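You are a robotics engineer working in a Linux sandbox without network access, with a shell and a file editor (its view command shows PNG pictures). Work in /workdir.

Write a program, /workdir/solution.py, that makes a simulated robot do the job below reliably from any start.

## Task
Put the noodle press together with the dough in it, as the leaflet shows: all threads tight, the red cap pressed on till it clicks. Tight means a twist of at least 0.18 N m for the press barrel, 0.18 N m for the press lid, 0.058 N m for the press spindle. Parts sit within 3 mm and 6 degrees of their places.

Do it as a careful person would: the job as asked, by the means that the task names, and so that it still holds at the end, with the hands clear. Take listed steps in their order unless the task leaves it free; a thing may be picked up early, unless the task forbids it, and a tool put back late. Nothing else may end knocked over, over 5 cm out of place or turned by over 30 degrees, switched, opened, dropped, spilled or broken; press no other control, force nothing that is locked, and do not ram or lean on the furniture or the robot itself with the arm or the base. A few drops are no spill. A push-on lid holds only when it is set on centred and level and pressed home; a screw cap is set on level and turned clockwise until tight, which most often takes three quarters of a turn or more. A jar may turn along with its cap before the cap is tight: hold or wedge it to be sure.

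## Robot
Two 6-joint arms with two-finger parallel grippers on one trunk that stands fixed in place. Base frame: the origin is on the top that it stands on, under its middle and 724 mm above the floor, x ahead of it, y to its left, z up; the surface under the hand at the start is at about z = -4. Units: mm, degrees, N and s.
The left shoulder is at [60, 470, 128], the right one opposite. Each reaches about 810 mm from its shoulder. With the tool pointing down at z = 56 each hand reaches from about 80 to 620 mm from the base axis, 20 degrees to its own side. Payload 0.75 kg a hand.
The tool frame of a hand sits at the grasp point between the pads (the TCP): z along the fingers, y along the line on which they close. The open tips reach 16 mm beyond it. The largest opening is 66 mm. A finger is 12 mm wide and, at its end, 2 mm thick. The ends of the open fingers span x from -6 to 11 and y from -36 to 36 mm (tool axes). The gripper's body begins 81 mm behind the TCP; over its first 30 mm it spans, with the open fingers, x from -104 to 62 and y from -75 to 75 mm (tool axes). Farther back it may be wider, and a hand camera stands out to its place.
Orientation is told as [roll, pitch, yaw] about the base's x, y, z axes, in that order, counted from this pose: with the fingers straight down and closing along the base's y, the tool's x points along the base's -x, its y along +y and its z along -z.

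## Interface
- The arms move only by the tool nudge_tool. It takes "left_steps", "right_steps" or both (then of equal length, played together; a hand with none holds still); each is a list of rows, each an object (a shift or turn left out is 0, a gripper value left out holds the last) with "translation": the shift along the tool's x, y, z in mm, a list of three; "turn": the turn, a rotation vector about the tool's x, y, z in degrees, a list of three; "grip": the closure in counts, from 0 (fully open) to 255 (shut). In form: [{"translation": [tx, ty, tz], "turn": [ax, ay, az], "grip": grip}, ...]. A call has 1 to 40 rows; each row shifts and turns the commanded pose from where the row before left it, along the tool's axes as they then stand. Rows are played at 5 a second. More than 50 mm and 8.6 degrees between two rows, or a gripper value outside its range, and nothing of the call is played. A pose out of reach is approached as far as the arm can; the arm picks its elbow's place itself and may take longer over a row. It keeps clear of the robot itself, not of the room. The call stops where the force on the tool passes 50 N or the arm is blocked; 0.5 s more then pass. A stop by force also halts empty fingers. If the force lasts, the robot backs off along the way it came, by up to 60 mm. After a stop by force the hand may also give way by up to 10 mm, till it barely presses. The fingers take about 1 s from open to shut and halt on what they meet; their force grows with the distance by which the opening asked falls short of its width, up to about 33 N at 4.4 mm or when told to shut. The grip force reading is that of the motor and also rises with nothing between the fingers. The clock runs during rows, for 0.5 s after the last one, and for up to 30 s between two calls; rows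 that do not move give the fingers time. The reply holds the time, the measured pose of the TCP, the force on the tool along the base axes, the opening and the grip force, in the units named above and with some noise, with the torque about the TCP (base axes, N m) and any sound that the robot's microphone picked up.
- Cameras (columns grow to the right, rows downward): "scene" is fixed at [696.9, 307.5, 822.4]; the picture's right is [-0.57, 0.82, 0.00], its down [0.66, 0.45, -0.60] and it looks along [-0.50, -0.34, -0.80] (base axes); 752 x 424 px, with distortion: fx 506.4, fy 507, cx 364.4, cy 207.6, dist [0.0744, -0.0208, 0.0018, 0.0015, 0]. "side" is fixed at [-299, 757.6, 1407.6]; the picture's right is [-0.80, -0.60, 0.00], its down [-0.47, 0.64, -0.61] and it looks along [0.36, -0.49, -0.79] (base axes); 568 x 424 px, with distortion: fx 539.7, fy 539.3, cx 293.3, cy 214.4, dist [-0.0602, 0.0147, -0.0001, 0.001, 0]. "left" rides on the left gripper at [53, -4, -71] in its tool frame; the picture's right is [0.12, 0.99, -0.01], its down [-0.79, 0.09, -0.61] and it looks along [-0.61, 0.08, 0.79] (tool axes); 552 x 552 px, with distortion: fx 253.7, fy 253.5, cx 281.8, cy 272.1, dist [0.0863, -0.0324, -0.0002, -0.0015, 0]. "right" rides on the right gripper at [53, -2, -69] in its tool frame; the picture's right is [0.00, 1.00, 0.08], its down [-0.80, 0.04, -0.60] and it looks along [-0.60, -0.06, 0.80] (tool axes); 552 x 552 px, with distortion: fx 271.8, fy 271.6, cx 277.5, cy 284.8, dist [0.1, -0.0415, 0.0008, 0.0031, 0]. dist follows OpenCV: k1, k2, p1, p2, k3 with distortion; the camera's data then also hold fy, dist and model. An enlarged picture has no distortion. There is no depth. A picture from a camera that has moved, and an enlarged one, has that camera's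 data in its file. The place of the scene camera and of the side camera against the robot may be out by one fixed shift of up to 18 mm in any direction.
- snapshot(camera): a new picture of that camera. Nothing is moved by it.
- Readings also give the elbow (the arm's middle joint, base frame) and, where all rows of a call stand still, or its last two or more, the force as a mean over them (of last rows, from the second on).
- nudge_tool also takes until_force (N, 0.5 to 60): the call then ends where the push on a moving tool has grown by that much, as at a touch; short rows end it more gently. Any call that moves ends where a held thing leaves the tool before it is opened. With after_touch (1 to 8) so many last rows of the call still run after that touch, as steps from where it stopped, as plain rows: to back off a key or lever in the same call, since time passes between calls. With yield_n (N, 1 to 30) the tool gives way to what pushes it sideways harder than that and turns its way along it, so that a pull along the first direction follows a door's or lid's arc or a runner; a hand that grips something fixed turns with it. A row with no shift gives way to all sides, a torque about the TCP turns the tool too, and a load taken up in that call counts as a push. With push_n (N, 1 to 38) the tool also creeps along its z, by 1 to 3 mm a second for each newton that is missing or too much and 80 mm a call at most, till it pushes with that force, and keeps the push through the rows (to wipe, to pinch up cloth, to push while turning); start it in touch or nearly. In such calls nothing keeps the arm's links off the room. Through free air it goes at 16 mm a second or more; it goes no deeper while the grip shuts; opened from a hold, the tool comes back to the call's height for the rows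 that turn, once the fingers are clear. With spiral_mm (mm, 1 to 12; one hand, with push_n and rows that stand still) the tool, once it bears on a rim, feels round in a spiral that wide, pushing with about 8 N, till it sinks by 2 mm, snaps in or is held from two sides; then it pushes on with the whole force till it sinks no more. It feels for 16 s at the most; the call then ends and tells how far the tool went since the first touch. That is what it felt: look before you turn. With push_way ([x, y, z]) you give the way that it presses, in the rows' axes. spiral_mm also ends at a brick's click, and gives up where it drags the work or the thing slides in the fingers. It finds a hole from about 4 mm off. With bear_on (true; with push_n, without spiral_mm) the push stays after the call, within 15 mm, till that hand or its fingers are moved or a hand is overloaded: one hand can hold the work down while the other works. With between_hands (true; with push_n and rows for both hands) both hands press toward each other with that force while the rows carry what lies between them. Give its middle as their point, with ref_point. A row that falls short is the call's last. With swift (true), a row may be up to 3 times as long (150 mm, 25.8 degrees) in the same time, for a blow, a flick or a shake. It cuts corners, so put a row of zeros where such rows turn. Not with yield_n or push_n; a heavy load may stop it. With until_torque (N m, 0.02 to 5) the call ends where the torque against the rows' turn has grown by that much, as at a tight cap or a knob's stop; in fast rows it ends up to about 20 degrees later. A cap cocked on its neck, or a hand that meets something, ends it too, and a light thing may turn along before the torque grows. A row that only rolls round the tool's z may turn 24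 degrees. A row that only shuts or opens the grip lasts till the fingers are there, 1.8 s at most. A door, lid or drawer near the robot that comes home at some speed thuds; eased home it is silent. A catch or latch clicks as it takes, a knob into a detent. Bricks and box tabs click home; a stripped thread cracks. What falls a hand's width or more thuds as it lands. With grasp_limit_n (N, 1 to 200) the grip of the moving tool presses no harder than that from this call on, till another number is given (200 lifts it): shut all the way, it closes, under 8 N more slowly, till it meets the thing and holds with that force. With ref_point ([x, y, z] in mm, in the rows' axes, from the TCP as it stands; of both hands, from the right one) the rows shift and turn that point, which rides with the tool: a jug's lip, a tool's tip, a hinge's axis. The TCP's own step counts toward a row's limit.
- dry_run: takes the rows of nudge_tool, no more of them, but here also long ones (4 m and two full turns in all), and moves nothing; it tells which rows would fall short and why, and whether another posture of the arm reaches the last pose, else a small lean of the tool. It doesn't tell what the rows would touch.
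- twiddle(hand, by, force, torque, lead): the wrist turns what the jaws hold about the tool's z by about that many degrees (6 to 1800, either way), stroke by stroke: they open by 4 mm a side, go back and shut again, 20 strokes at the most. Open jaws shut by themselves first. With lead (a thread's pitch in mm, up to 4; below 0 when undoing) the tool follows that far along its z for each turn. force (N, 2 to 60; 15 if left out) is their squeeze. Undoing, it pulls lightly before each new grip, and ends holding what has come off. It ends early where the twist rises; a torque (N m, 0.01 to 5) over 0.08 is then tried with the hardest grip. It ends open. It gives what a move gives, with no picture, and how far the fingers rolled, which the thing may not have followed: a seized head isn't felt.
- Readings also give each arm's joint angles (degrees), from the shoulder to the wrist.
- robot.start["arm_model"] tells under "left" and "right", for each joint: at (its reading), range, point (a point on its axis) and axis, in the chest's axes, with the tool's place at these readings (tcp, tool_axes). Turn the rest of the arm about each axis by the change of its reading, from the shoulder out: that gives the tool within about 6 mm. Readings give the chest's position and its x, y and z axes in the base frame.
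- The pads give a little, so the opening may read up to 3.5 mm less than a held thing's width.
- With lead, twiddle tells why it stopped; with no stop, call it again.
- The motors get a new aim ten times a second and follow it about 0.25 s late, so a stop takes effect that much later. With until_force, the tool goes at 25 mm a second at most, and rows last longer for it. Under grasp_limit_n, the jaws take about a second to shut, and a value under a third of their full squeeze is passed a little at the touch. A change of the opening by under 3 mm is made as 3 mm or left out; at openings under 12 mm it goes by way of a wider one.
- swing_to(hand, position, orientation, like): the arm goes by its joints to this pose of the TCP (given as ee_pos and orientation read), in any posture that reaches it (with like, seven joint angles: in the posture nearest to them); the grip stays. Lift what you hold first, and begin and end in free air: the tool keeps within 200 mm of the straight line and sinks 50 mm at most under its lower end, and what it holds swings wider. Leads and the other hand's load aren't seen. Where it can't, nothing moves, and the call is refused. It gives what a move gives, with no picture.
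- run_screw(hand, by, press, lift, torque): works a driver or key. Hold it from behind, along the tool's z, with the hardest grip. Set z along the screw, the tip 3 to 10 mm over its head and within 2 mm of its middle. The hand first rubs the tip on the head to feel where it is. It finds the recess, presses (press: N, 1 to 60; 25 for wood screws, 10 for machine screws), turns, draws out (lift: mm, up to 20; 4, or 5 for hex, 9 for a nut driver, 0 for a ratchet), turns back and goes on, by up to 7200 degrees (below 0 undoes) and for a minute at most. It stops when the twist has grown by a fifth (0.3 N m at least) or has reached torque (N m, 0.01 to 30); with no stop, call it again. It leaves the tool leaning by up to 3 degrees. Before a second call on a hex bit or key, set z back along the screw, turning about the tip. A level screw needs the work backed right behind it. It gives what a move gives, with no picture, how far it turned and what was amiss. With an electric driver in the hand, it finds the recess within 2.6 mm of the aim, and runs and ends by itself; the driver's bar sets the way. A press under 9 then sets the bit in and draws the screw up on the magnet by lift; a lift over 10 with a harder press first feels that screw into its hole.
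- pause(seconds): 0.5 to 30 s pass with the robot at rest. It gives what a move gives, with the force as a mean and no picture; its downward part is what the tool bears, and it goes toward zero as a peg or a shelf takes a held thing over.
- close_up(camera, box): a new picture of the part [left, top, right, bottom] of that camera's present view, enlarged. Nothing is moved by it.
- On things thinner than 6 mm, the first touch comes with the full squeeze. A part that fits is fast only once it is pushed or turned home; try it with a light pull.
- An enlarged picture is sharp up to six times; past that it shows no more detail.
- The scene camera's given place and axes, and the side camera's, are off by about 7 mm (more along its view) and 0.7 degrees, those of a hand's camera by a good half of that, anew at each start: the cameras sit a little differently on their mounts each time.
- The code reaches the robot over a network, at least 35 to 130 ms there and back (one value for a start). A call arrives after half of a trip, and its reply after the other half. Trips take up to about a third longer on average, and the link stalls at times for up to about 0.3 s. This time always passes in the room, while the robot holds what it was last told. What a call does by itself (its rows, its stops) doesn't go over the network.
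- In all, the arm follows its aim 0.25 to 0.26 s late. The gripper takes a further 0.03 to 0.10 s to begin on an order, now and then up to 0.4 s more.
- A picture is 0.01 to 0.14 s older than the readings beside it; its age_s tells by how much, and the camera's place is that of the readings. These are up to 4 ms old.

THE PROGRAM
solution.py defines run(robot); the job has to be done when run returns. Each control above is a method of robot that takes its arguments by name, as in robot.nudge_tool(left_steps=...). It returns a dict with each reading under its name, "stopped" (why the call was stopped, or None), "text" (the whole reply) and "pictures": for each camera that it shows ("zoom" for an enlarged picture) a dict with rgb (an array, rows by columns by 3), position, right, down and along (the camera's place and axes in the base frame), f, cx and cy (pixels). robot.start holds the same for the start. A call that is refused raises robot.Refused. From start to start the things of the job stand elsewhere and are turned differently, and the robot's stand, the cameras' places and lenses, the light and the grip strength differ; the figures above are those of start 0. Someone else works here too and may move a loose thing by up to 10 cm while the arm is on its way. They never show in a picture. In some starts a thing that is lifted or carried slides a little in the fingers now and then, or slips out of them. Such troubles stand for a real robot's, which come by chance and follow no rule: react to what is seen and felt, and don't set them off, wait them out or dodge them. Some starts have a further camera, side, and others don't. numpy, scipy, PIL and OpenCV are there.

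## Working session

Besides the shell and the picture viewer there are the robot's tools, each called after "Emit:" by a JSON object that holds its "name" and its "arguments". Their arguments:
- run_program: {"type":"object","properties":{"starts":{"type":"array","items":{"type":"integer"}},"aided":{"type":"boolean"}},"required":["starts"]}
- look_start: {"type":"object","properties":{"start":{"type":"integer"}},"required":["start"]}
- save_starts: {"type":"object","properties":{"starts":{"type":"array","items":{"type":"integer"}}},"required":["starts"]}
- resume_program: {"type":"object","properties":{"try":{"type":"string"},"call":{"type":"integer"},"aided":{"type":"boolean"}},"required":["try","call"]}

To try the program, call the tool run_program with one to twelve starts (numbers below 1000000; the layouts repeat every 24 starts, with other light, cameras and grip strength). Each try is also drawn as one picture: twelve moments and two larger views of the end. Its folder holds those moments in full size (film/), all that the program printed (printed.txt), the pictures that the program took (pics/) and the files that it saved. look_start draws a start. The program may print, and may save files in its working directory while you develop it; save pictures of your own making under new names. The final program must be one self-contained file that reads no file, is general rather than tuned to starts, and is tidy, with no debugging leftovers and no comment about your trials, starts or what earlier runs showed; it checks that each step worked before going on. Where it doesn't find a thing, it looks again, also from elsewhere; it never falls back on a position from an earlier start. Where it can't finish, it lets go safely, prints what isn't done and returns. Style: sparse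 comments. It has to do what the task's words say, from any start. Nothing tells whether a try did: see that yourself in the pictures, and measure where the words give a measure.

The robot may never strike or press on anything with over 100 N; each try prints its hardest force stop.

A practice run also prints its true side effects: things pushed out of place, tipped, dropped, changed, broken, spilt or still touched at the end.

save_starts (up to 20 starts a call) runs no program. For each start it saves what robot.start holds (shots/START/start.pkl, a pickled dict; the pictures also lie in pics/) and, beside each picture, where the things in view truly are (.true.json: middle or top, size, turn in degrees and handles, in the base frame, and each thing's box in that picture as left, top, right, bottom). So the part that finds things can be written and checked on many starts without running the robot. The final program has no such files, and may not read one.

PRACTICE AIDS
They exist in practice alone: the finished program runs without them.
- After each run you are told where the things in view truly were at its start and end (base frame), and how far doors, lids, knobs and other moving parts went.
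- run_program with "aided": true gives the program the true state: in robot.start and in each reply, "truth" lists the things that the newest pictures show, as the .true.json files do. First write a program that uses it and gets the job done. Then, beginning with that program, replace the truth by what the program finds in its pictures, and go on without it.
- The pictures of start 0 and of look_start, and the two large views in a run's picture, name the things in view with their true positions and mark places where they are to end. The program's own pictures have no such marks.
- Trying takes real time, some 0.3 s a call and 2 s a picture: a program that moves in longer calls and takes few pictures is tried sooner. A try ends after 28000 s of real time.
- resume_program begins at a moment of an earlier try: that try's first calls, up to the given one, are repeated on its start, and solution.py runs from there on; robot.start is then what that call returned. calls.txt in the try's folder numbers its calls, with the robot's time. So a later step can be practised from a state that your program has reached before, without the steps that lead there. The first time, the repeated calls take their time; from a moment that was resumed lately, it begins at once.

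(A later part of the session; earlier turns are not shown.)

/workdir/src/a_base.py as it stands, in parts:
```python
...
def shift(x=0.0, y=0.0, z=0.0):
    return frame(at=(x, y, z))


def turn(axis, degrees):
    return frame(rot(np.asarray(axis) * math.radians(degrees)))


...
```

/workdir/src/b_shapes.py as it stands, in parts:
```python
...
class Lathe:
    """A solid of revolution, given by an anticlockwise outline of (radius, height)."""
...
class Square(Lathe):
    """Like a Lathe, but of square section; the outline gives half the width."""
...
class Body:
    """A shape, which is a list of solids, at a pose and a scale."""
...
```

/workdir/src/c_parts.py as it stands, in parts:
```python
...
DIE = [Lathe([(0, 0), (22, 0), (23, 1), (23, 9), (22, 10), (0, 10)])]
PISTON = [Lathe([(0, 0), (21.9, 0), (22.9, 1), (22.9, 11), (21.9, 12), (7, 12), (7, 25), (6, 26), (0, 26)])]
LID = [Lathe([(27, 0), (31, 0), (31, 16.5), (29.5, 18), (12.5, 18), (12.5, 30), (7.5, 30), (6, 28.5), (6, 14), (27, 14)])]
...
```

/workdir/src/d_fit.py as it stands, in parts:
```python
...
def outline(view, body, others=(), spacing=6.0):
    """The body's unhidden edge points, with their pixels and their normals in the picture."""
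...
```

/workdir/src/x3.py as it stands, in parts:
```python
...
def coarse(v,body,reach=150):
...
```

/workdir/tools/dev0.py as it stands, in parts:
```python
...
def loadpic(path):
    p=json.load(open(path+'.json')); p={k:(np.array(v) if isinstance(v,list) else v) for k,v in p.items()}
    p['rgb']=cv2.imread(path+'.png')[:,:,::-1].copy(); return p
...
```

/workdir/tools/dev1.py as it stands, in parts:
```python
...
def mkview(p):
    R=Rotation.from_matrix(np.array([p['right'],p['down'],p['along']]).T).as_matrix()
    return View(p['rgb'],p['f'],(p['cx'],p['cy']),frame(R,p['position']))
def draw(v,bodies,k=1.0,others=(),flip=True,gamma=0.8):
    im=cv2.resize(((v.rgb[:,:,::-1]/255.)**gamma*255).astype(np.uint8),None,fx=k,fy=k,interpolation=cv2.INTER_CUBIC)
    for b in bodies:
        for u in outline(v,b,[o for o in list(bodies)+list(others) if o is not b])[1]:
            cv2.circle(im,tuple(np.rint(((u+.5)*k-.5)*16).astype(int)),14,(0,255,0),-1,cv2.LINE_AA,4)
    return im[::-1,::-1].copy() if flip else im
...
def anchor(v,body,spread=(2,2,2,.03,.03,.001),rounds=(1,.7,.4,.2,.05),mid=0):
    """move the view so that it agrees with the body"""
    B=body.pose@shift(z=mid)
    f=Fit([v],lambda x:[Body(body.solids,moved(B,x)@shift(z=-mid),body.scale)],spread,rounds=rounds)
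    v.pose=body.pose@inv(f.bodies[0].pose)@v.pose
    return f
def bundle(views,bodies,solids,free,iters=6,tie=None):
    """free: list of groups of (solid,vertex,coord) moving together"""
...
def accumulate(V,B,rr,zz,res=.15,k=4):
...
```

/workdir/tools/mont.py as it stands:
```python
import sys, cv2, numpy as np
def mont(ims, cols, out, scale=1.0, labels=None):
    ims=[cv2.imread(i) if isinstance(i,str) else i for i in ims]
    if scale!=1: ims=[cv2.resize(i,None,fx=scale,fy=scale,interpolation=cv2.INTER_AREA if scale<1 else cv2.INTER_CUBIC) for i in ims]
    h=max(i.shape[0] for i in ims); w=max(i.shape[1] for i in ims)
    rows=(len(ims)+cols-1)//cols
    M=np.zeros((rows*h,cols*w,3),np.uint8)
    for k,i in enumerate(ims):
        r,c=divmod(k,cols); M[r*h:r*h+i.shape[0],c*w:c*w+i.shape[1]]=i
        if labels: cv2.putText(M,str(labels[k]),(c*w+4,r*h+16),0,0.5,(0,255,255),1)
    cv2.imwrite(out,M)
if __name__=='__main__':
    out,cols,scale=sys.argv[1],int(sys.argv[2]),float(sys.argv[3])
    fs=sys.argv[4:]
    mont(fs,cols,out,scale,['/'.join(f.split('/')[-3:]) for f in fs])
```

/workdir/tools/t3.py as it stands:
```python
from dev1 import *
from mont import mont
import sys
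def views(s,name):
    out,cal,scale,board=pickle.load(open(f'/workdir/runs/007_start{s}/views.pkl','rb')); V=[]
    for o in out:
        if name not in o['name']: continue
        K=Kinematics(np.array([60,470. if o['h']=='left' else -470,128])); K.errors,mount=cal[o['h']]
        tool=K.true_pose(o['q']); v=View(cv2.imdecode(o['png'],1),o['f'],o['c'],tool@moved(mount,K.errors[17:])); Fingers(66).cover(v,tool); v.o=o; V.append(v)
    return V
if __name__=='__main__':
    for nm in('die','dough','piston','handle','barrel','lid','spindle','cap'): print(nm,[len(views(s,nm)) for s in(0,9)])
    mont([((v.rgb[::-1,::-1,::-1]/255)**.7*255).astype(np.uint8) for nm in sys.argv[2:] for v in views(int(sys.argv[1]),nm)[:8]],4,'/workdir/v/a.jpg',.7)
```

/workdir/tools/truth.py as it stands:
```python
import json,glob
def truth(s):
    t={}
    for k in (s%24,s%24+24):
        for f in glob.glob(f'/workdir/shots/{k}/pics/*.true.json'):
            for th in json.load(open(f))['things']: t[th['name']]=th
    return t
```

View /workdir/v/a.jpg

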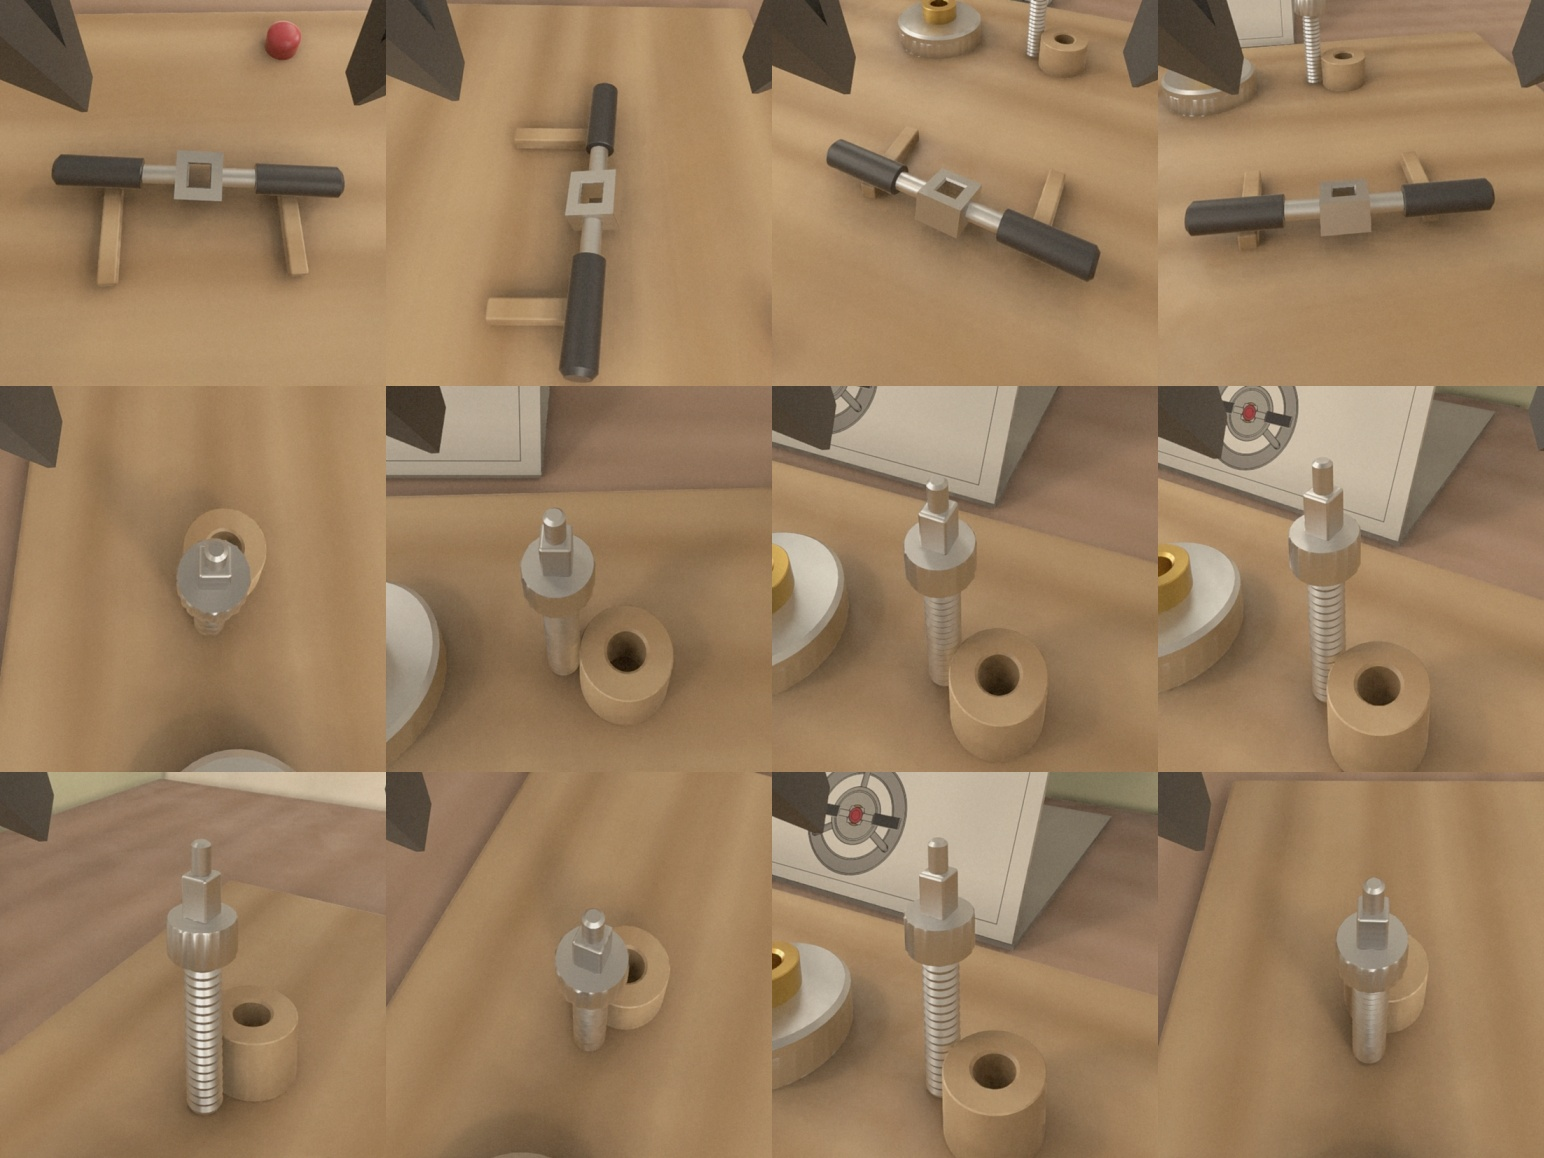

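```bash
cd /workdir/tools && cat > m7.py <<'E'
from t3 import *
from truth import truth
np.set_printoptions(precision=2,suppress=True,linewidth=200)
def sc(s): return truth(s)['beech board']['size'][0]/820
def th(s,nm): return [t for n,t in truth(s).items() if nm in n][0]
def setup(starts,nm,solids,posef,spread=(2,2,2,.03,.03,.001),mid=0,reach=90):
    V=[];B=[]
    for s in starts:
        t=th(s,nm)
        for v in views(s,nm):
            b=Body(solids,posef(t,s),sc(s)); coarse(v,b,reach); f=anchor(v,b,spread,mid=mid); print(round(f.support,2),end=' '); V.append(v);B.append(b)
    print(); return V,B
up=lambda t,s:shift(t['centre'][0],t['centre'][1],t['foot_top_z'][0])@turn(Z,t['yaw'])
def crop(v,b,size=380):
    im=draw(v,[b],2,flip=False); p=outline(v,b)[1]*2; c=(p.min(0)+p.max(0))/2; r=np.ptp(p,axis=0).max()/2+15
    return cv2.resize(cv2.getRectSubPix(im,(int(2*r),int(2*r)),tuple(c)),(size,size),interpolation=cv2.INTER_AREA)[::-1,::-1].copy()
if __name__=='__main__':
    print([sc(s) for s in(0,9,14)])
    SP=[Lathe([(0,0),(4,0),(5.5,1.5),(5.5,56),(11,56),(11,68),(0,68)]),Square([(0,68),(4.5,68),(4.5,81),(0,81)]),Lathe([(0,81),(3,81),(3,90),(2,91),(0,91)])]
    V,B=setup([9],'spindle',SP,up,(2,2,2,.02,.02,.03),60)
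    bundle(V,B,SP,[[(0,2,0),(0,3,0)],[(0,2,1)],[(0,3,1),(0,4,1)],[(0,5,1),(0,6,1),(1,0,1),(1,1,1)],[(0,4,0),(0,5,0)],[(1,1,0),(1,2,0)],[(1,2,1),(1,3,1),(2,0,1),(2,1,1)],[(2,1,0),(2,2,0)],[(2,2,1)],[(2,3,0)]],8)
    ims=[crop(v,b) for v,b in zip(V,B)]
    bar=[(0,10.4),(4.5,10.4),(4.5,26),(6.5,26),(6.5,64),(4.8,66),(0,66)]
    H=[Square([(5,-7),(10.4,-7),(10.4,7),(5,7)]),Lathe(bar,turn(Y,90)),Lathe(bar,turn(Y,-90))]
    V,B=setup([9,0],'handle',H,lambda t,s:shift(*t['centre'])@turn(Z,t['yaw'])@turn(X,15),(2,2,2,.03,.25,.03))
    bundle(V,B,H,[[(0,0,0),(0,3,0)],[(0,1,0),(0,2,0)],[(0,0,1),(0,1,1)],[(0,2,1),(0,3,1)]]+[[(k,i,c) for k in(1,2) for i in I] for I,c in(((1,2),0),((2,3),1),((3,4),0),((4,),1),((5,),0))],8)
    mont(ims+[crop(v,b) for v,b in zip(V,B)],4,'/workdir/v/a.jpg')
E
python m7.py
```

```text
[0.9402439024390243, 0.9560975609756097, 0.925609756097561]
0.64 0.65 0.61 0.59 0.59 0.62 0.61 0.64 
[(0.0, 0.0), (4.0, 0.0), (5.97, 0.55), (5.97, 54.76), (10.86, 54.76), (10.86, 66.75), (0.0, 66.75)]
[(0.0, 66.75), (4.36, 66.75), (4.36, 80.14), (0.0, 80.14)]
[(0.0, 80.14), (3.03, 80.14), (3.03, 89.84), (2.01, 91.0), (0.0, 91.0)]
0.66 0.7 0.73 0.68 0.66 0.69 0.71 0.74 
[(5.38, -7.08), (10.46, -7.08), (10.46, 7.11), (5.38, 7.11)]
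[(0.0, 10.4), (4.1, 10.4), (4.1, 26.06), (6.74, 26.06), (6.74, 64.04), (4.82, 66.0), (0.0, 66.0)]
[(0.0, 10.4), (4.1, 10.4), (4.1, 26.06), (6.74, 26.06), (6.74, 64.04), (4.82, 66.0), (0.0, 66.0)]
```

View /workdir/v/a.jpg

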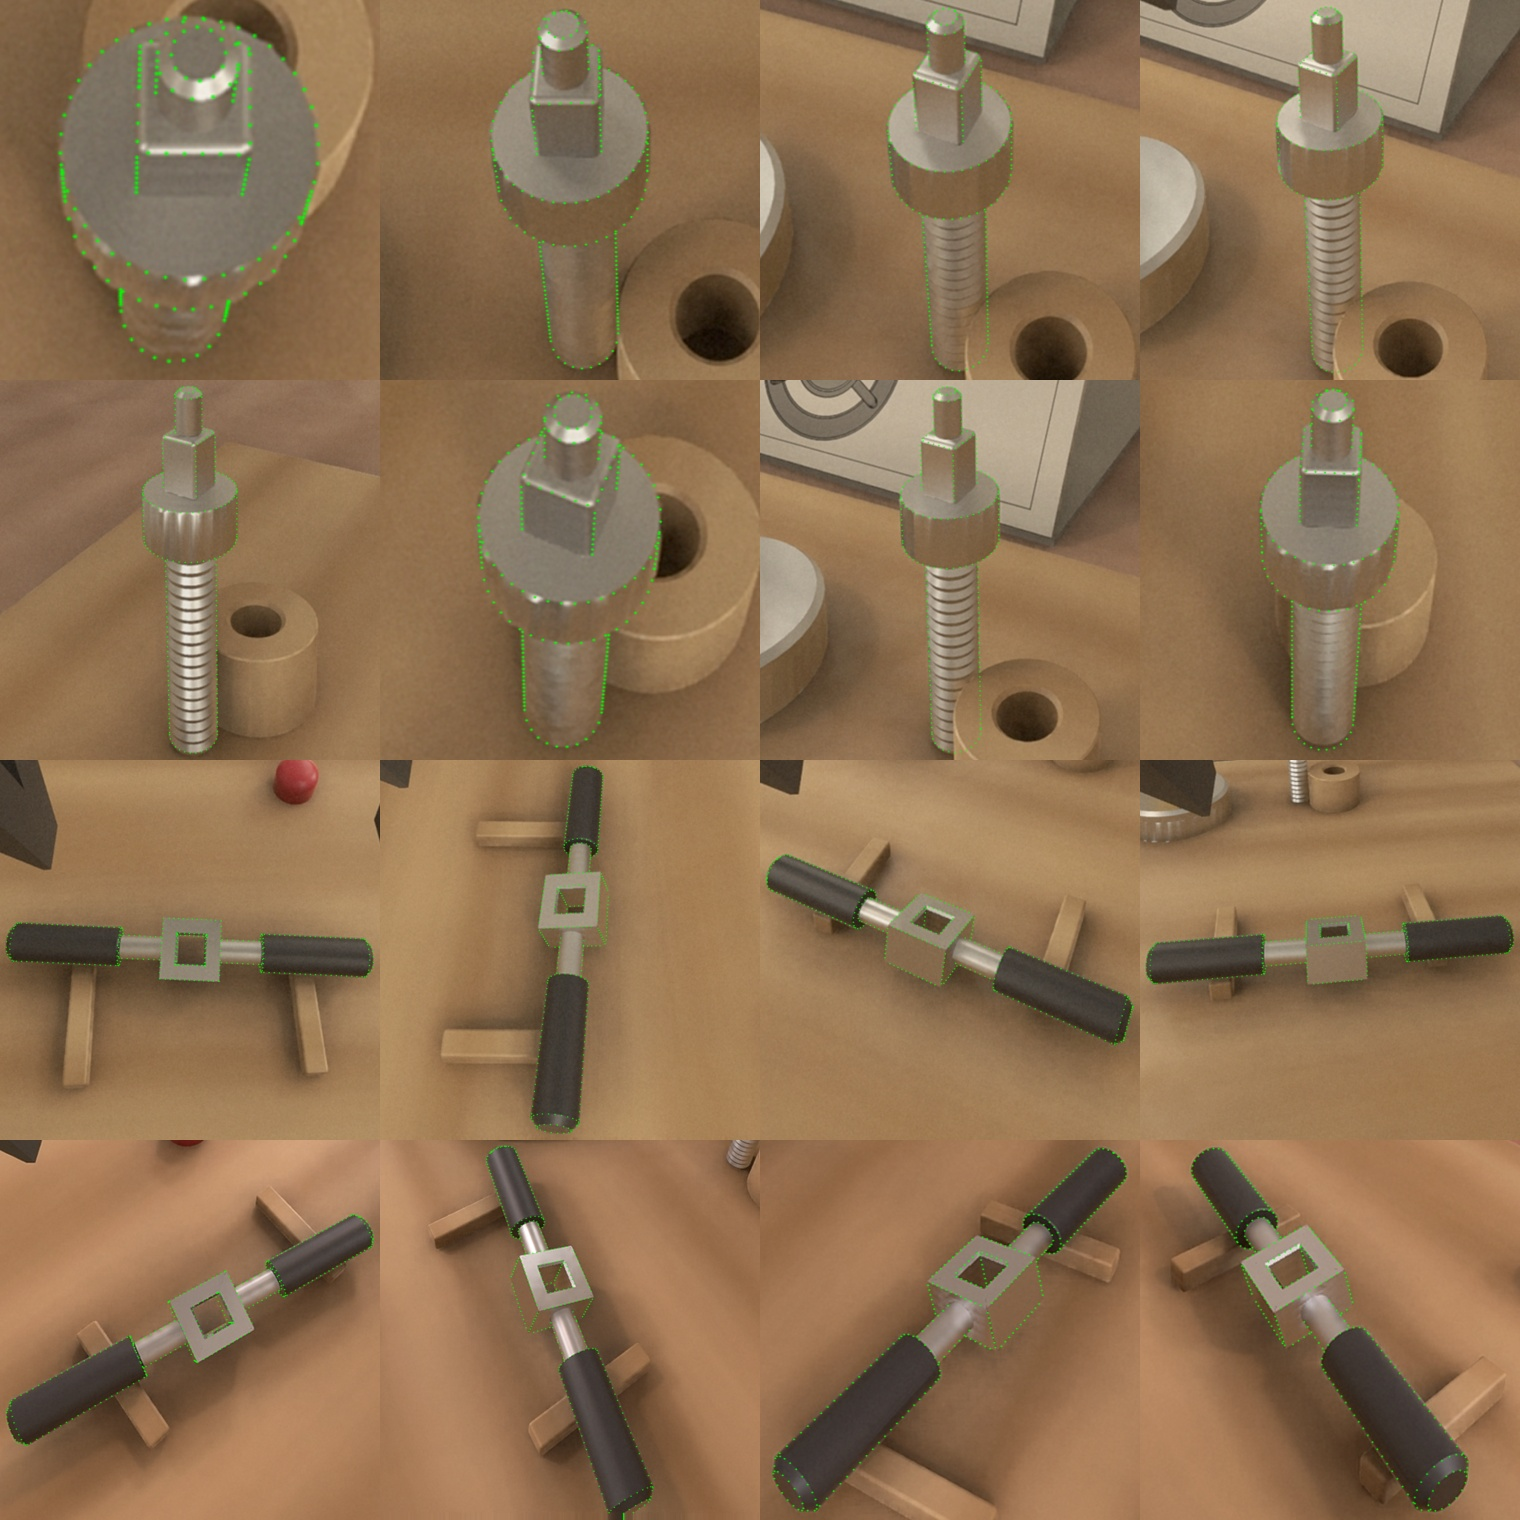

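```bash
cd /workdir/tools && cat > m8.py <<'E'
from m7 import *
ims=[];acc=[]
V,B=setup([0,9],'lid',LID,up,mid=18)
bundle(V,B,LID,[[(0,2,1)],[(0,3,0)],[(0,3,1),(0,4,1)],[(0,4,0),(0,5,0)],[(0,6,0)],[(0,7,0),(0,8,0)],[(0,7,1)]],8)
ims+=[crop(V[k],B[k]) for k in(0,3,4)]; acc.append(accumulate(V,B,(2,35),(-3,34),.15,2))
V,B=setup([0,9],'piston',PISTON,up,mid=12)
bundle(V,B,PISTON,[[(0,2,1)],[(0,3,1)],[(0,4,0)],[(0,4,1),(0,5,1)],[(0,5,0),(0,6,0)],[(0,6,1)],[(0,7,0)]],8)
ims+=[crop(V[k],B[k]) for k in(3,4,8)]; acc.append(accumulate(V,B,(2,35),(-3,34),.15,2))
V,B=setup([0,9],'die',DIE,up,mid=10)
ims+=[crop(V[k],B[k]) for k in(3,7)]; acc.append(accumulate(V,B,(2,35),(-3,34),.15,2))
V=views(9,'barrel'); ims+=[cv2.resize(V[k].rgb[::-1,::-1,::-1],(380,380)) for k in(1,3,4,6)]
V=views(9,'dough'); ims+=[cv2.resize(V[k].rgb[::-1,::-1,::-1],(380,380)) for k in(0,3,4,6)]
mont(ims,4,'/workdir/v/a.jpg'); mont(acc,3,'/workdir/v/b.jpg')
E
python m8.py
```

```text
0.53 0.52 0.56 0.59 0.52 0.52 0.58 0.53 0.45 0.43 
[(27.0, 0.0), (31.0, 0.0), (31.0, 15.81), (29.01, 17.95), (12.83, 17.95), (12.83, 30.0), (7.76, 30.0), (6.51, 28.74), (6.51, 14.0), (27.0, 14.0)]
0.77 0.78 0.83 0.81 0.75 0.74 0.79 0.8 0.76 0.72 0.79 0.77 
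[(0.0, 0.0), (21.9, 0.0), (22.9, 1.07), (22.9, 10.87), (21.94, 12.08), (6.99, 12.08), (6.99, 24.9), (6.01, 26.0), (0.0, 26.0)]
0.79 0.75 0.82 0.79 0.83 0.82 0.8 0.79 
```

View /workdir/v/a.jpg

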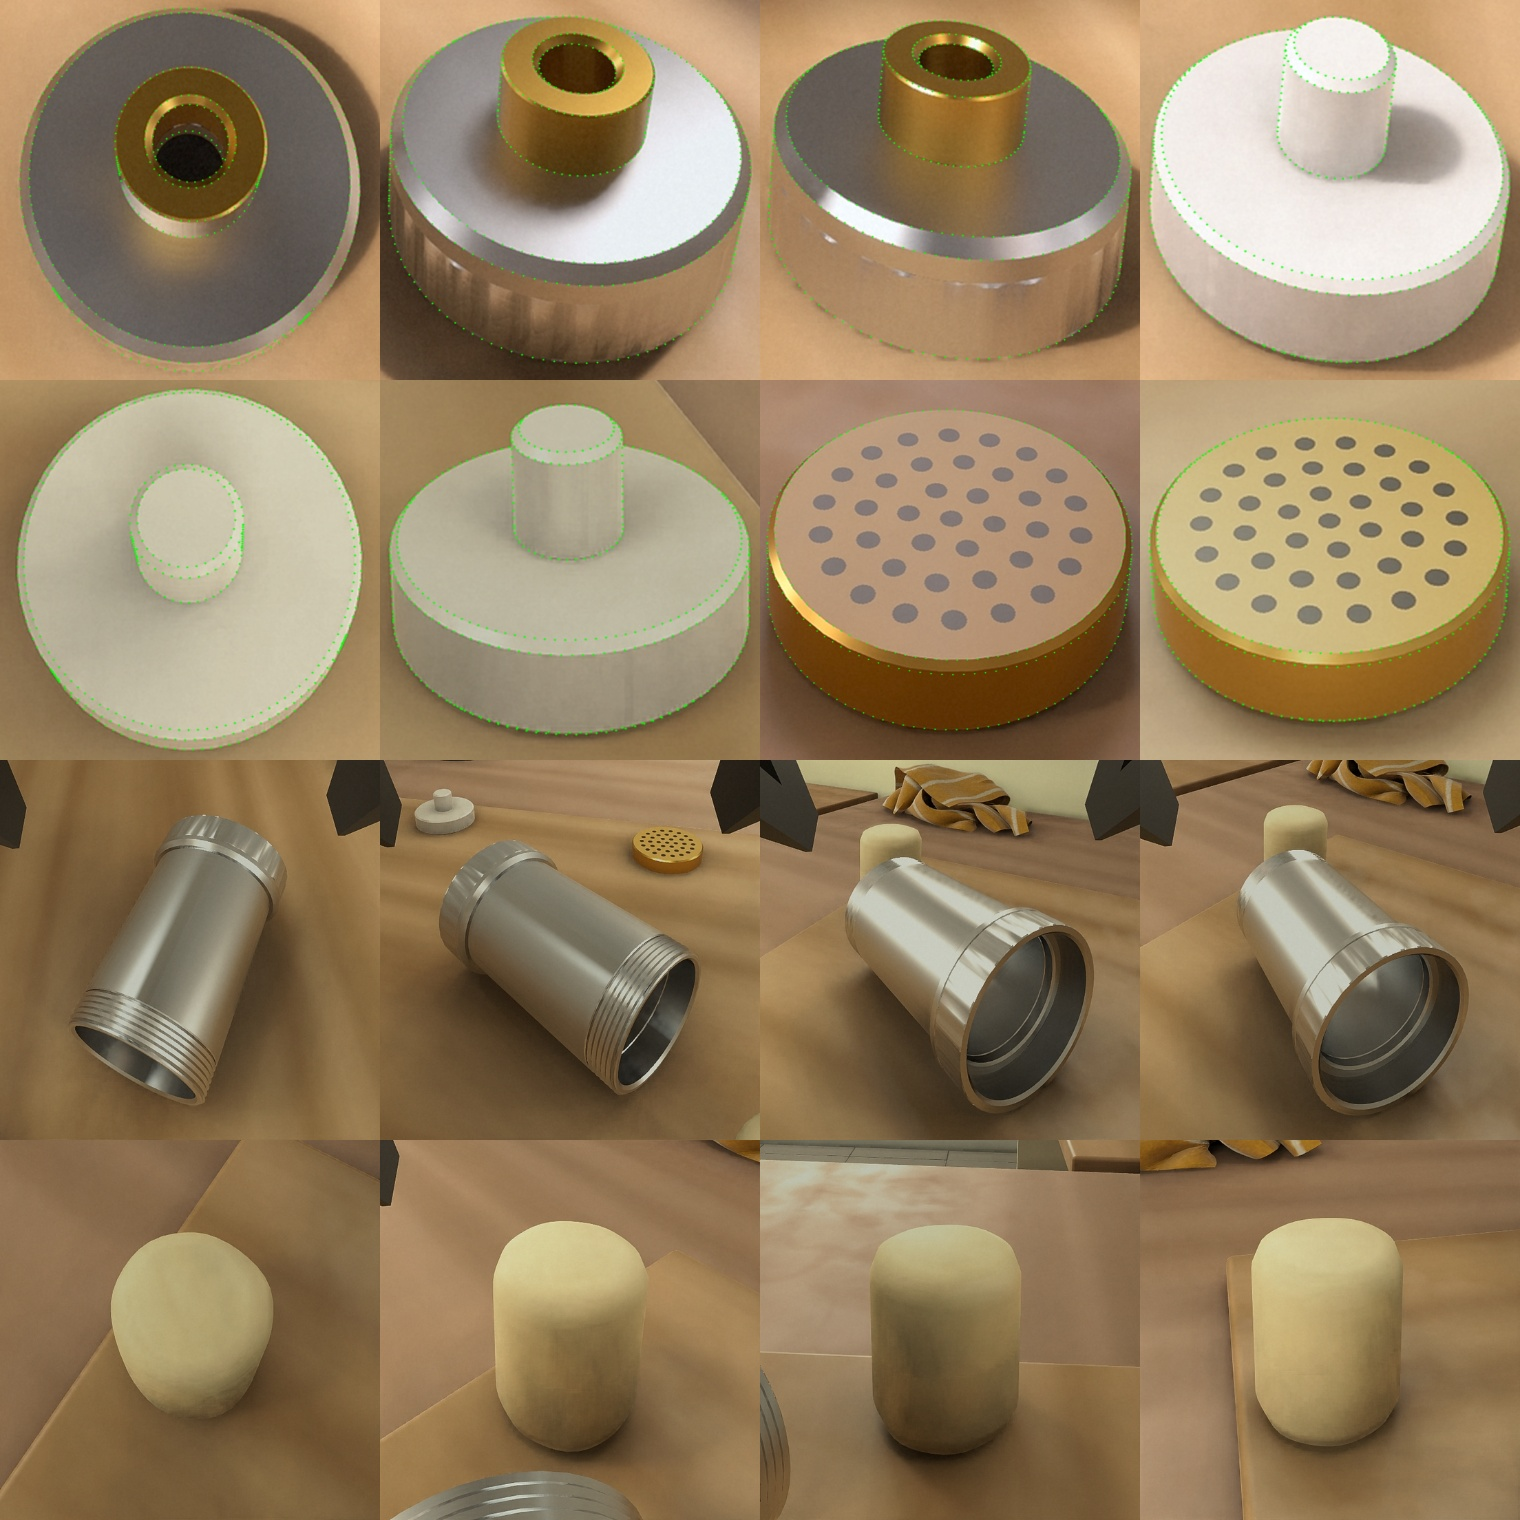

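View /workdir/v/b.jpg

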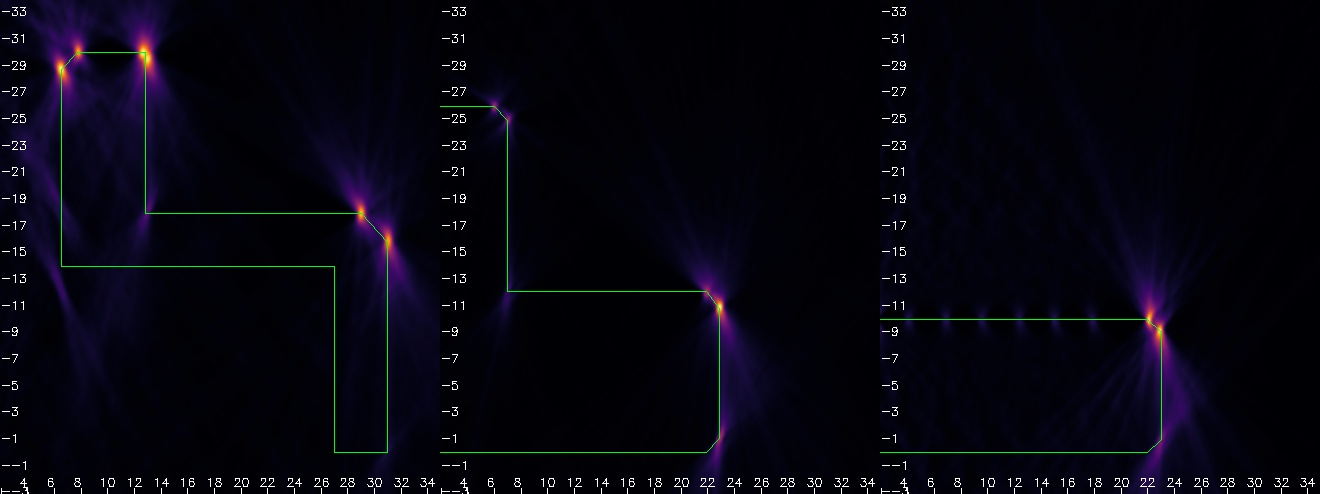

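```bash
cd /workdir/tools && cat > m9.py <<'E'
from m7 import *
ims=[];acc=[]
BARREL=[Lathe([(28,0),(30.5,0),(30.5,16),(29,17.5),(26.4,17.5),(26.4,83),(26.4,94),(25.5,95),(24.5,95),(23.5,94),(23.5,12),(27,12),(27,1)])]
V=[];B=[]
for s in(0,9):
    t=th(s,'barrel'); best=None
    for yaw in(0,90,180,270):
        b=Body(BARREL,shift(*t['centre'])@turn(Z,t['yaw']+yaw)@turn(Y,93)@shift(z=-47.5*sc(s)),sc(s)); v=views(s,'barrel')[1]; coarse(v,b,60); f=anchor(v,b,(2,2,2,.03,.03,.03),mid=45)
        print(s,yaw,f.support)
        if best is None or f.support>best[0]: best=(f.support,b)
    for v in views(s,'barrel'):
        coarse(v,best[1],60); f=anchor(v,best[1],(2,2,2,.03,.03,.03),mid=45); print(round(f.support,2),end=' '); V.append(v);B.append(best[1])
bundle(V,B,BARREL,[[(0,0,0)],[(0,2,1)],[(0,3,0)],[(0,3,1),(0,4,1)],[(0,4,0),(0,5,0),(0,6,0)],[(0,5,1)],[(0,6,1)],[(0,7,0)],[(0,8,0)],[(0,9,1)],[(0,9,0),(0,10,0)],[(0,10,1),(0,11,1)],[(0,11,0),(0,12,0)],[(0,12,1)]],8)
ims+=[crop(V[k],B[k]) for k in(1,3,4,6,8,9,11,12)]; acc+=[accumulate(V,B,(18,35),(-3,24),.1,2),accumulate(V,B,(18,35),(71,98),.1,2)]
D=[Lathe([(0,0),(13,0),(17,2),(19.3,6),(20,11),(20,39),(19.3,44),(17,48),(13,50),(0,50)],smooth=range(10))]
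V,B=setup([0,9],'dough',D,up,(2,2,2,.01,.01,.001),mid=25)
bundle(V,B,D,[[(0,1,0),(0,8,0)],[(0,2,0),(0,7,0)],[(0,3,0),(0,6,0)],[(0,4,0),(0,5,0)]],8)
ims+=[crop(V[k],B[k]) for k in(0,4,11,12)]
mont(ims,4,'/workdir/v/a.jpg'); mont(acc,3,'/workdir/v/b.jpg')
E
python m9.py; cat dev0.py; cat ../src/x0.py | head -50
```

```text
0 0 0.5769768648813943
0 90 0.13892325099435907
0 180 0.259912477093358
0 270 0.1437113163338527
0.55 0.58 0.66 0.6 0.61 0.58 0.66 0.56 9 0 0.6061977399747914
9 90 0.11675841402133569
9 180 0.36987532191106975
9 270 0.11896094183308793
0.52 0.61 0.56 0.56 0.62 0.59 0.64 0.53 [(28.17, 0.0), (30.5, 0.0), (30.5, 15.02), (28.57, 17.14), (27.01, 17.14), (27.01, 82.98), (27.01, 94.14), (25.86, 95.0), (24.85, 95.0), (23.9, 93.93), (23.9, 12.17), (27.11, 12.17), (27.11, 1.0)]
0.51 0.62 0.67 0.58 0.51 0.64 0.6 0.62 0.63 0.55 0.5 0.56 0.52 0.56 0.54 0.57 
[(0.0, 0.0), (15.93, 0.0), (18.86, 2.0), (20.67, 6.0), (20.77, 11.0), (20.77, 39.0), (20.67, 44.0), (18.86, 48.0), (15.93, 50.0), (0.0, 50.0)]
import sys,pickle,json,cv2,numpy as np
sys.path.insert(0,'/workdir/tools')
from mont import mont
from truth import truth
np.set_printoptions(precision=2,suppress=True,linewidth=200)
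def loadpic(path):
    p=json.load(open(path+'.json')); p={k:(np.array(v) if isinstance(v,list) else v) for k,v in p.items()}
    p['rgb']=cv2.imread(path+'.png')[:,:,::-1].copy(); return p
def dec(p):
    p=dict(p); p['rgb']=cv2.imdecode(p['rgb'],1); return p
import numpy as np, cv2, pickle, time
from scipy.spatial.transform import Rotation as Rot
R0=np.diag([-1.,1,-1])
def ori2R(o): return Rot.from_euler('xyz',o,degrees=True).as_matrix()@R0
def R2ori(R): return Rot.from_matrix(R@R0).as_euler('xyz',degrees=True)
def proj(p,X):
    d=np.atleast_2d(X)-p['position']; x=d@p['right']/(d@p['along']); y=d@p['down']/(d@p['along'])
    k1,k2,p1,p2,k3=p.get('dist',np.zeros(5)); r=x*x+y*y; g=1+k1*r+k2*r*r
    return np.stack([p['f']*(x*g+2*p1*x*y+p2*(r+2*x*x))+p['cx'],p.get('fy',p['f'])*(y*g+p1*(r+2*y*y)+2*p2*x*y)+p['cy']],1)
def brief(r,h): return {k[len(h)+1:]:r[k] for k in r if k.startswith(h+'_') and 'elbow' not in k}
def run(robot):
    T={t['name']:t for t in robot.start['truth']} if isinstance(robot.start['truth'],list) else robot.start['truth']
    print(T)
    print([a for a in dir(robot) if not a.startswith('_')])
    t0=time.time()
    r=robot.nudge_tool(left_steps=[{}]); print(r['text'],list(r.keys()),list(r['pictures'].keys()),time.time()-t0)
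    for i in range(3):
        t0=time.time();r=robot.nudge_tool(left_steps=[{}]); print(r['t'],brief(r,'left'),time.time()-t0)
    for d in ([20,0,0],[-20,0,0],[0,20,0],[0,-20,0],[0,0,20],[0,0,-20],[1,0,0],[1,0,0],[1,0,0],[1,0,0],[-1,0,0],[-1,0,0],[-1,0,0],[-1,0,0]):
        r=robot.nudge_tool(left_steps=[{'translation':d}]); print(d,r['t'],brief(r,'left'))
    t0=time.time()
    r=robot.swing_to(hand='right',position=[300,-400,250],orientation=[0,0,0]); print(r['text'],time.time()-t0)
    r=robot.swing_to(hand='left',position=[400,-40,250],orientation=[0,-45,0]); print(r['t'],brief(r,'left'))
    t0=time.time();r=robot.snapshot(camera='left'); p=r['pictures']['left']; print(time.time()-t0, r['text'])
    u=proj(p,T['noodle press leaflet']['centre'])[0]
    t0=time.time();r=robot.close_up(camera='left',box=[60,0,500,440]); print(time.time()-t0,r['text'],{a:(b if a!='rgb' else b.shape) for a,b in r['pictures']['zoom'].items()})
    r=robot.swing_to(hand='left',position=[420,-40,270],orientation=[0,-80,0]); print(r['t'],brief(r,'left'))
    r=robot.snapshot(camera='left')
    r=robot.close_up(camera='left',box=[60,0,500,300]); print({a:(b if a!='rgb' else b.shape) for a,b in r['pictures']['zoom'].items()})
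    r=robot.close_up(camera='left',box=[60,50,300,290])
    r=robot.close_up(camera='left',box=[260,50,500,290])
    r=robot.swing_to(hand='left',position=[300,350,250],orientation=[0,0,0])
    for n,t in T.items():
        if n in('beech board','noodle press leaflet','napkin'): continue
        c=np.array(t['centre']); h='left' if c[1]>0 else 'right'
        for off,pitch in (([0,0,90],0),([-70,0,70],-45)):
            try: r=robot.swing_to(hand=h,position=list(c+off+[0,0,t['foot_top_z'][1]-c[2]]),orientation=[0,pitch,0])
            except robot.Refused as e: print(e); continue
            r=robot.snapshot(camera=h); p=r['pictures'][h]; u=proj(p,c)[0]
            tt=[x for x in r['truth'] if x['name']==n]
            print(n,brief(r,h),u,tt)
            s=max(t['size'])*p['f']/np.linalg.norm(c-p['position'])*0.6+30
            robot.close_up(camera=h,box=[int(max(0,u[0]-s)),int(max(0,u[1]-s)),int(min(552,u[0]+s)),int(min(552,u[1]+s))])
        robot.swing_to(hand=h,position=[300,350*np.sign(c[1]),250],orientation=[0,0,0])
```

View /workdir/v/a.jpg

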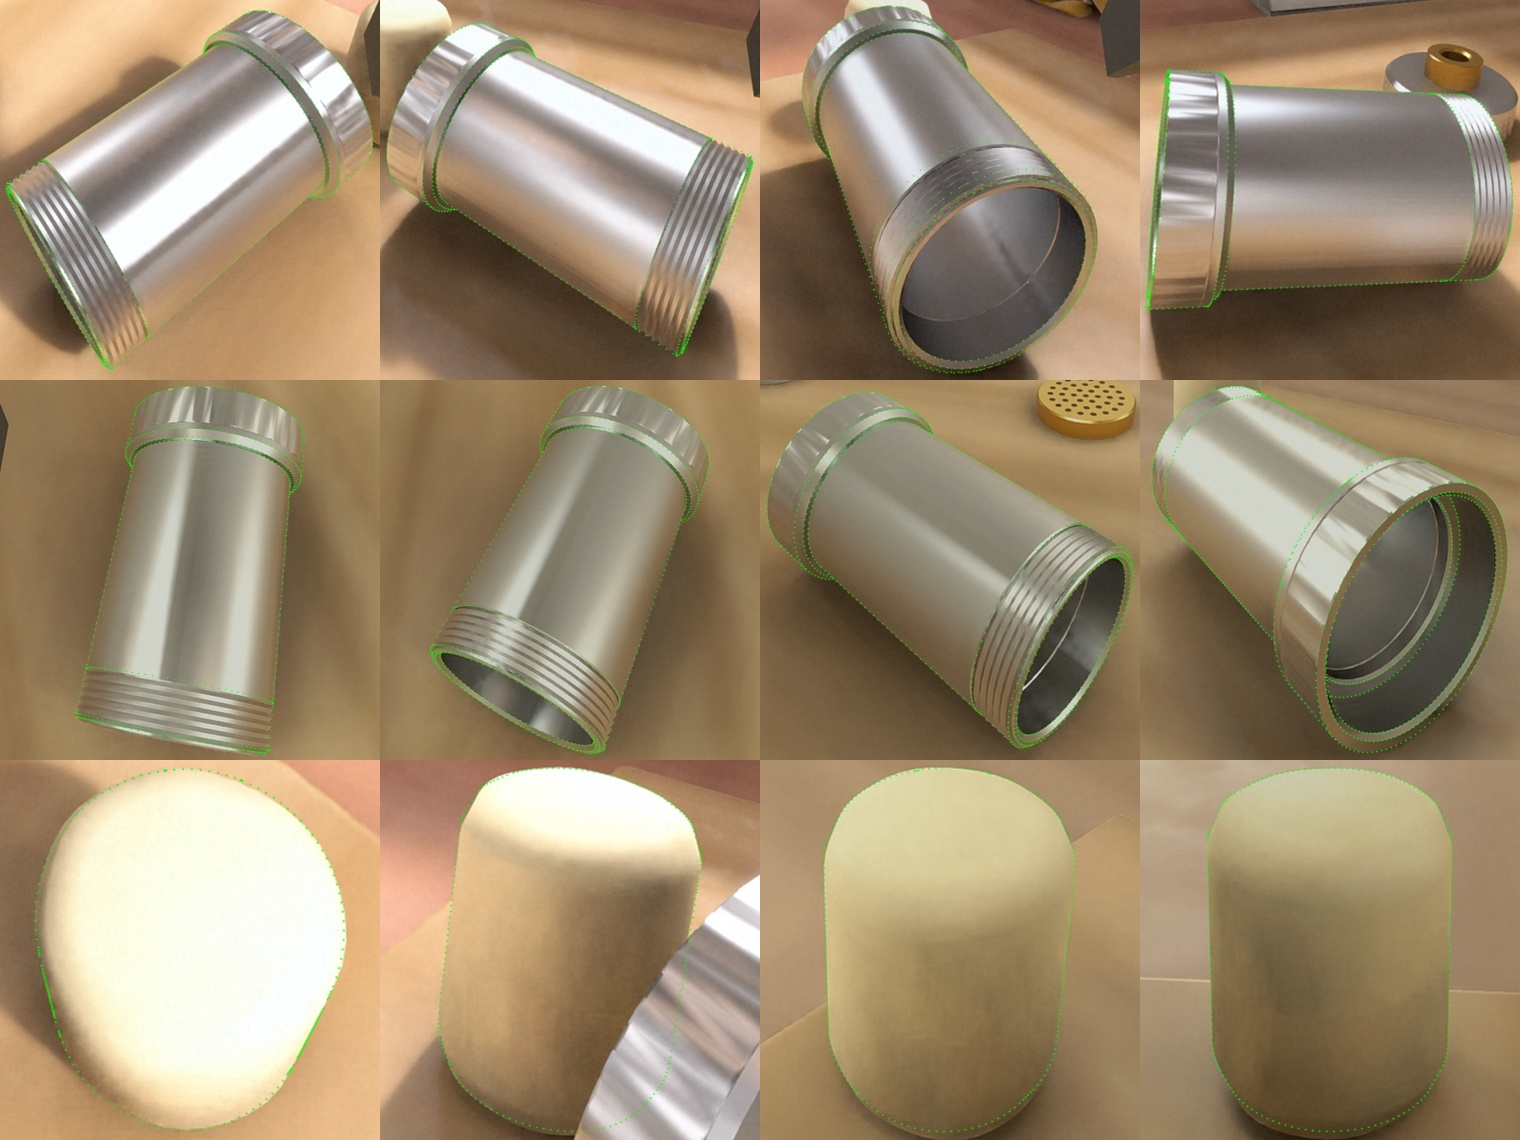

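```bash
cd /workdir/tools && sed -i 's/accumulate(V,B,(18,35),(71,98),.1,2)\]/accumulate(V,B,(18,35),(71,98),.1,2),accumulate([V[k] for k in(2,3,5,7,10,11,13,14,15)],[B[k] for k in(2,3,5,7,10,11,13,14,15)],(18,26),(58,81),.1,2)]/; s/(26.4,17.5),(26.4,83)/(26.4,17.5),(26.4,83)/; s/\[(0,4,0),(0,5,0),(0,6,0)\]/[(0,4,0),(0,5,0)],[(0,6,0)]/' m9.py && python m9.py | tail -3 | head -1
```

```text
0.52 0.61 0.56 0.56 0.62 0.59 0.64 0.53 [(28.17, 0.0), (30.5, 0.0), (30.5, 15.02), (28.57, 17.14), (27.02, 17.14), (27.02, 82.98), (26.94, 94.17), (25.86, 95.0), (24.84, 95.0), (23.89, 93.93), (23.89, 12.16), (27.11, 12.16), (27.11, 1.0)]
```

View /workdir/v/b.jpg

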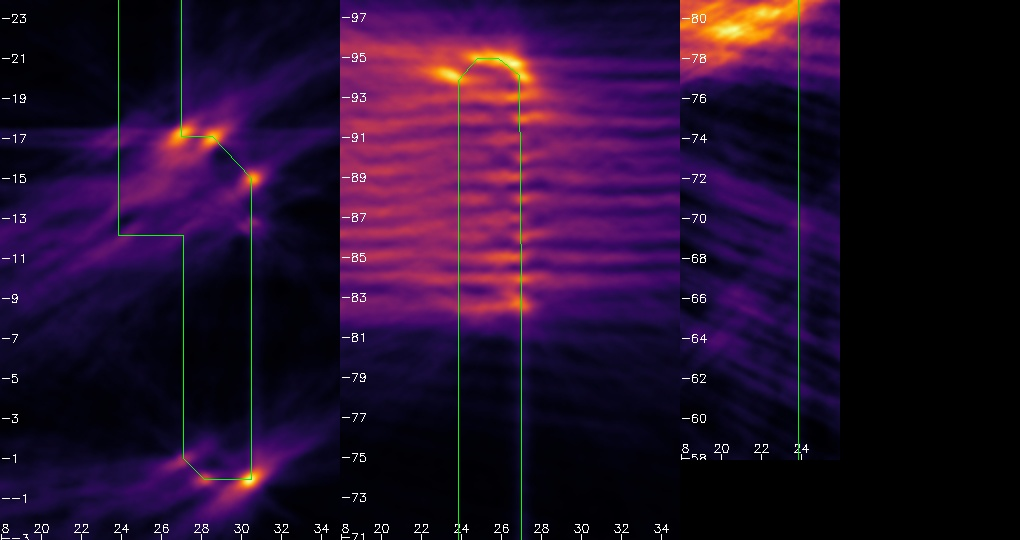

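```bash
cd /workdir && cat > src/c_parts.py <<'E'


# ---------------------------------------------------------------- the press's shapes, at full scale

STAND = [Lathe([(54, 0), (70, 0), (72, 3.3), (72, 10), (70.05, 13.1), (53.95, 13.1), (51.95, 10.4), (51.95, 3.3)],
               smooth=(0, 1)),
         Lathe([(19, 54.3), (35.9, 54.3), (35.9, 62), (26.3, 62), (26.3, 72), (25.2, 74), (23.7, 72.7), (23.7, 70),
                (19, 70)], smooth=(4, 7))]
DIE = [Lathe([(0, 0), (22, 0), (22.9, 0.9), (22.9, 9.1), (22.05, 10), (0, 10)], smooth=(1,))]
BARREL = [Lathe([(28.1, 0), (30.5, 0), (30.5, 15), (28.5, 17.1), (27, 17.1), (27, 82.8), (26.9, 94.3), (26.1, 95),
                 (24.7, 95), (23.6, 94), (23.6, 12.1), (27.1, 12.1), (27.1, 1)])]
DOUGH = [Lathe([(0, 0), (14, 0), (18, 2), (20, 6), (20.2, 25), (20.2, 44), (18.3, 48), (15.5, 50), (0, 50)],
               smooth=range(9))]
PISTON = [Lathe([(0, 0), (21.9, 0), (22.9, 1), (22.9, 10.9), (21.9, 12), (7, 12), (7, 24.9), (6, 26), (0, 26)],
                smooth=(1,))]
LID = [Lathe([(27.2, 0), (31, 0), (31, 15.9), (29, 18), (13, 18), (12.9, 29.9), (7.8, 30), (6.5, 28.8), (6.5, 12),
              (27.2, 12)], smooth=(8,))]
SPINDLE = [Lathe([(0, 0), (5.4, 0), (6, 0.6), (6, 55), (10.9, 55), (10.9, 67), (0, 67)], smooth=(1,)),
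           Lathe([(0, 80.5), (3, 80.5), (3, 89.9), (2, 91), (0, 91)], smooth=(1,)),
           Square([(0, 67.2), (4.4, 67.2), (4.4, 80.4), (0, 80.4)])]
HANDLE = [Square([(5.35, -7), (10.4, -7), (10.4, 7), (5.35, 7)], shift(z=7))] + [
    Lathe([(0, 10.4), (4.1, 10.4), (4.1, 26), (6.7, 26), (6.7, 64), (4.8, 66), (0, 66)], shift(z=7) @ turn(Y, way))
    for way in (90, -90)]
CAP = [Lathe([(0, 0), (9.75, 0), (9.75, 10), (8.5, 14), (5, 16), (0, 16)], smooth=(2, 3, 4))]
E
cd tools && ls ../runs/003_start0/pics | grep zoom.png | tr '\n' ' '; cat > m10.py <<'E'
from m7 import *
import glob
fs=sorted(glob.glob('/workdir/runs/003_start0/pics/*zoom.png'))[-2:]
t=th(0,'cap');V=[];B=[]
CAP=[Lathe([(0,0),(9.6,0),(9.6,9),(9,12),(7.3,14.6),(4.5,16),(0,16)],smooth=(2,3,4,5))]
for f in fs:
    v=mkview(loadpic(f[:-4])); b=Body(CAP,up(t,0),sc(0)); coarse(v,b,150); print(anchor(v,b,(2,2,3,.01,.01,.001),mid=8).support); V.append(v);B.append(b)
ims=[crop(v,b) for v,b in zip(V,B)]
bundle(V,B,CAP,[[(0,2,0)],[(0,2,1)],[(0,3,0)],[(0,4,0)],[(0,5,0)]],8)
ims+=[crop(v,b) for v,b in zip(V,B)]
legs=[Lathe([(0,0),(5,0),(5,60),(0,60)],turn(Z,a)@shift(62,0,7)@turn(Y,-32),smooth=(1,2)) for a in(0,120,240)]
V,B=setup([0,9],'stand',STAND,up,mid=30)
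for b in B: b.solids=STAND+legs
ims+=[crop(V[k],B[k]) for k in(0,4,8,12)]
mont(ims,4,'/workdir/v/a.jpg')
E
python m10.py
```

```text
025_zoom.png 028_zoom.png 029_zoom.png 030_zoom.png 035_zoom.png 038_zoom.png 043_zoom.png 046_zoom.png 051_zoom.png 054_zoom.png 059_zoom.png 062_zoom.png 067_zoom.png 070_zoom.png 075_zoom.png 078_zoom.png 083_zoom.png 086_zoom.png 091_zoom.png 094_zoom.png 098_zoom.png 102_zoom.png 0.9145152897926399
0.7499609836501336
[(0.0, 0.0), (9.6, 0.0), (9.54, 9.45), (9.15, 12.0), (6.36, 14.6), (3.92, 16.0), (0.0, 16.0)]
0.78 0.78 0.8 0.78 0.7 0.74 0.77 0.78 0.73 0.8 0.78 0.72 0.68 0.76 0.72 0.73 
```

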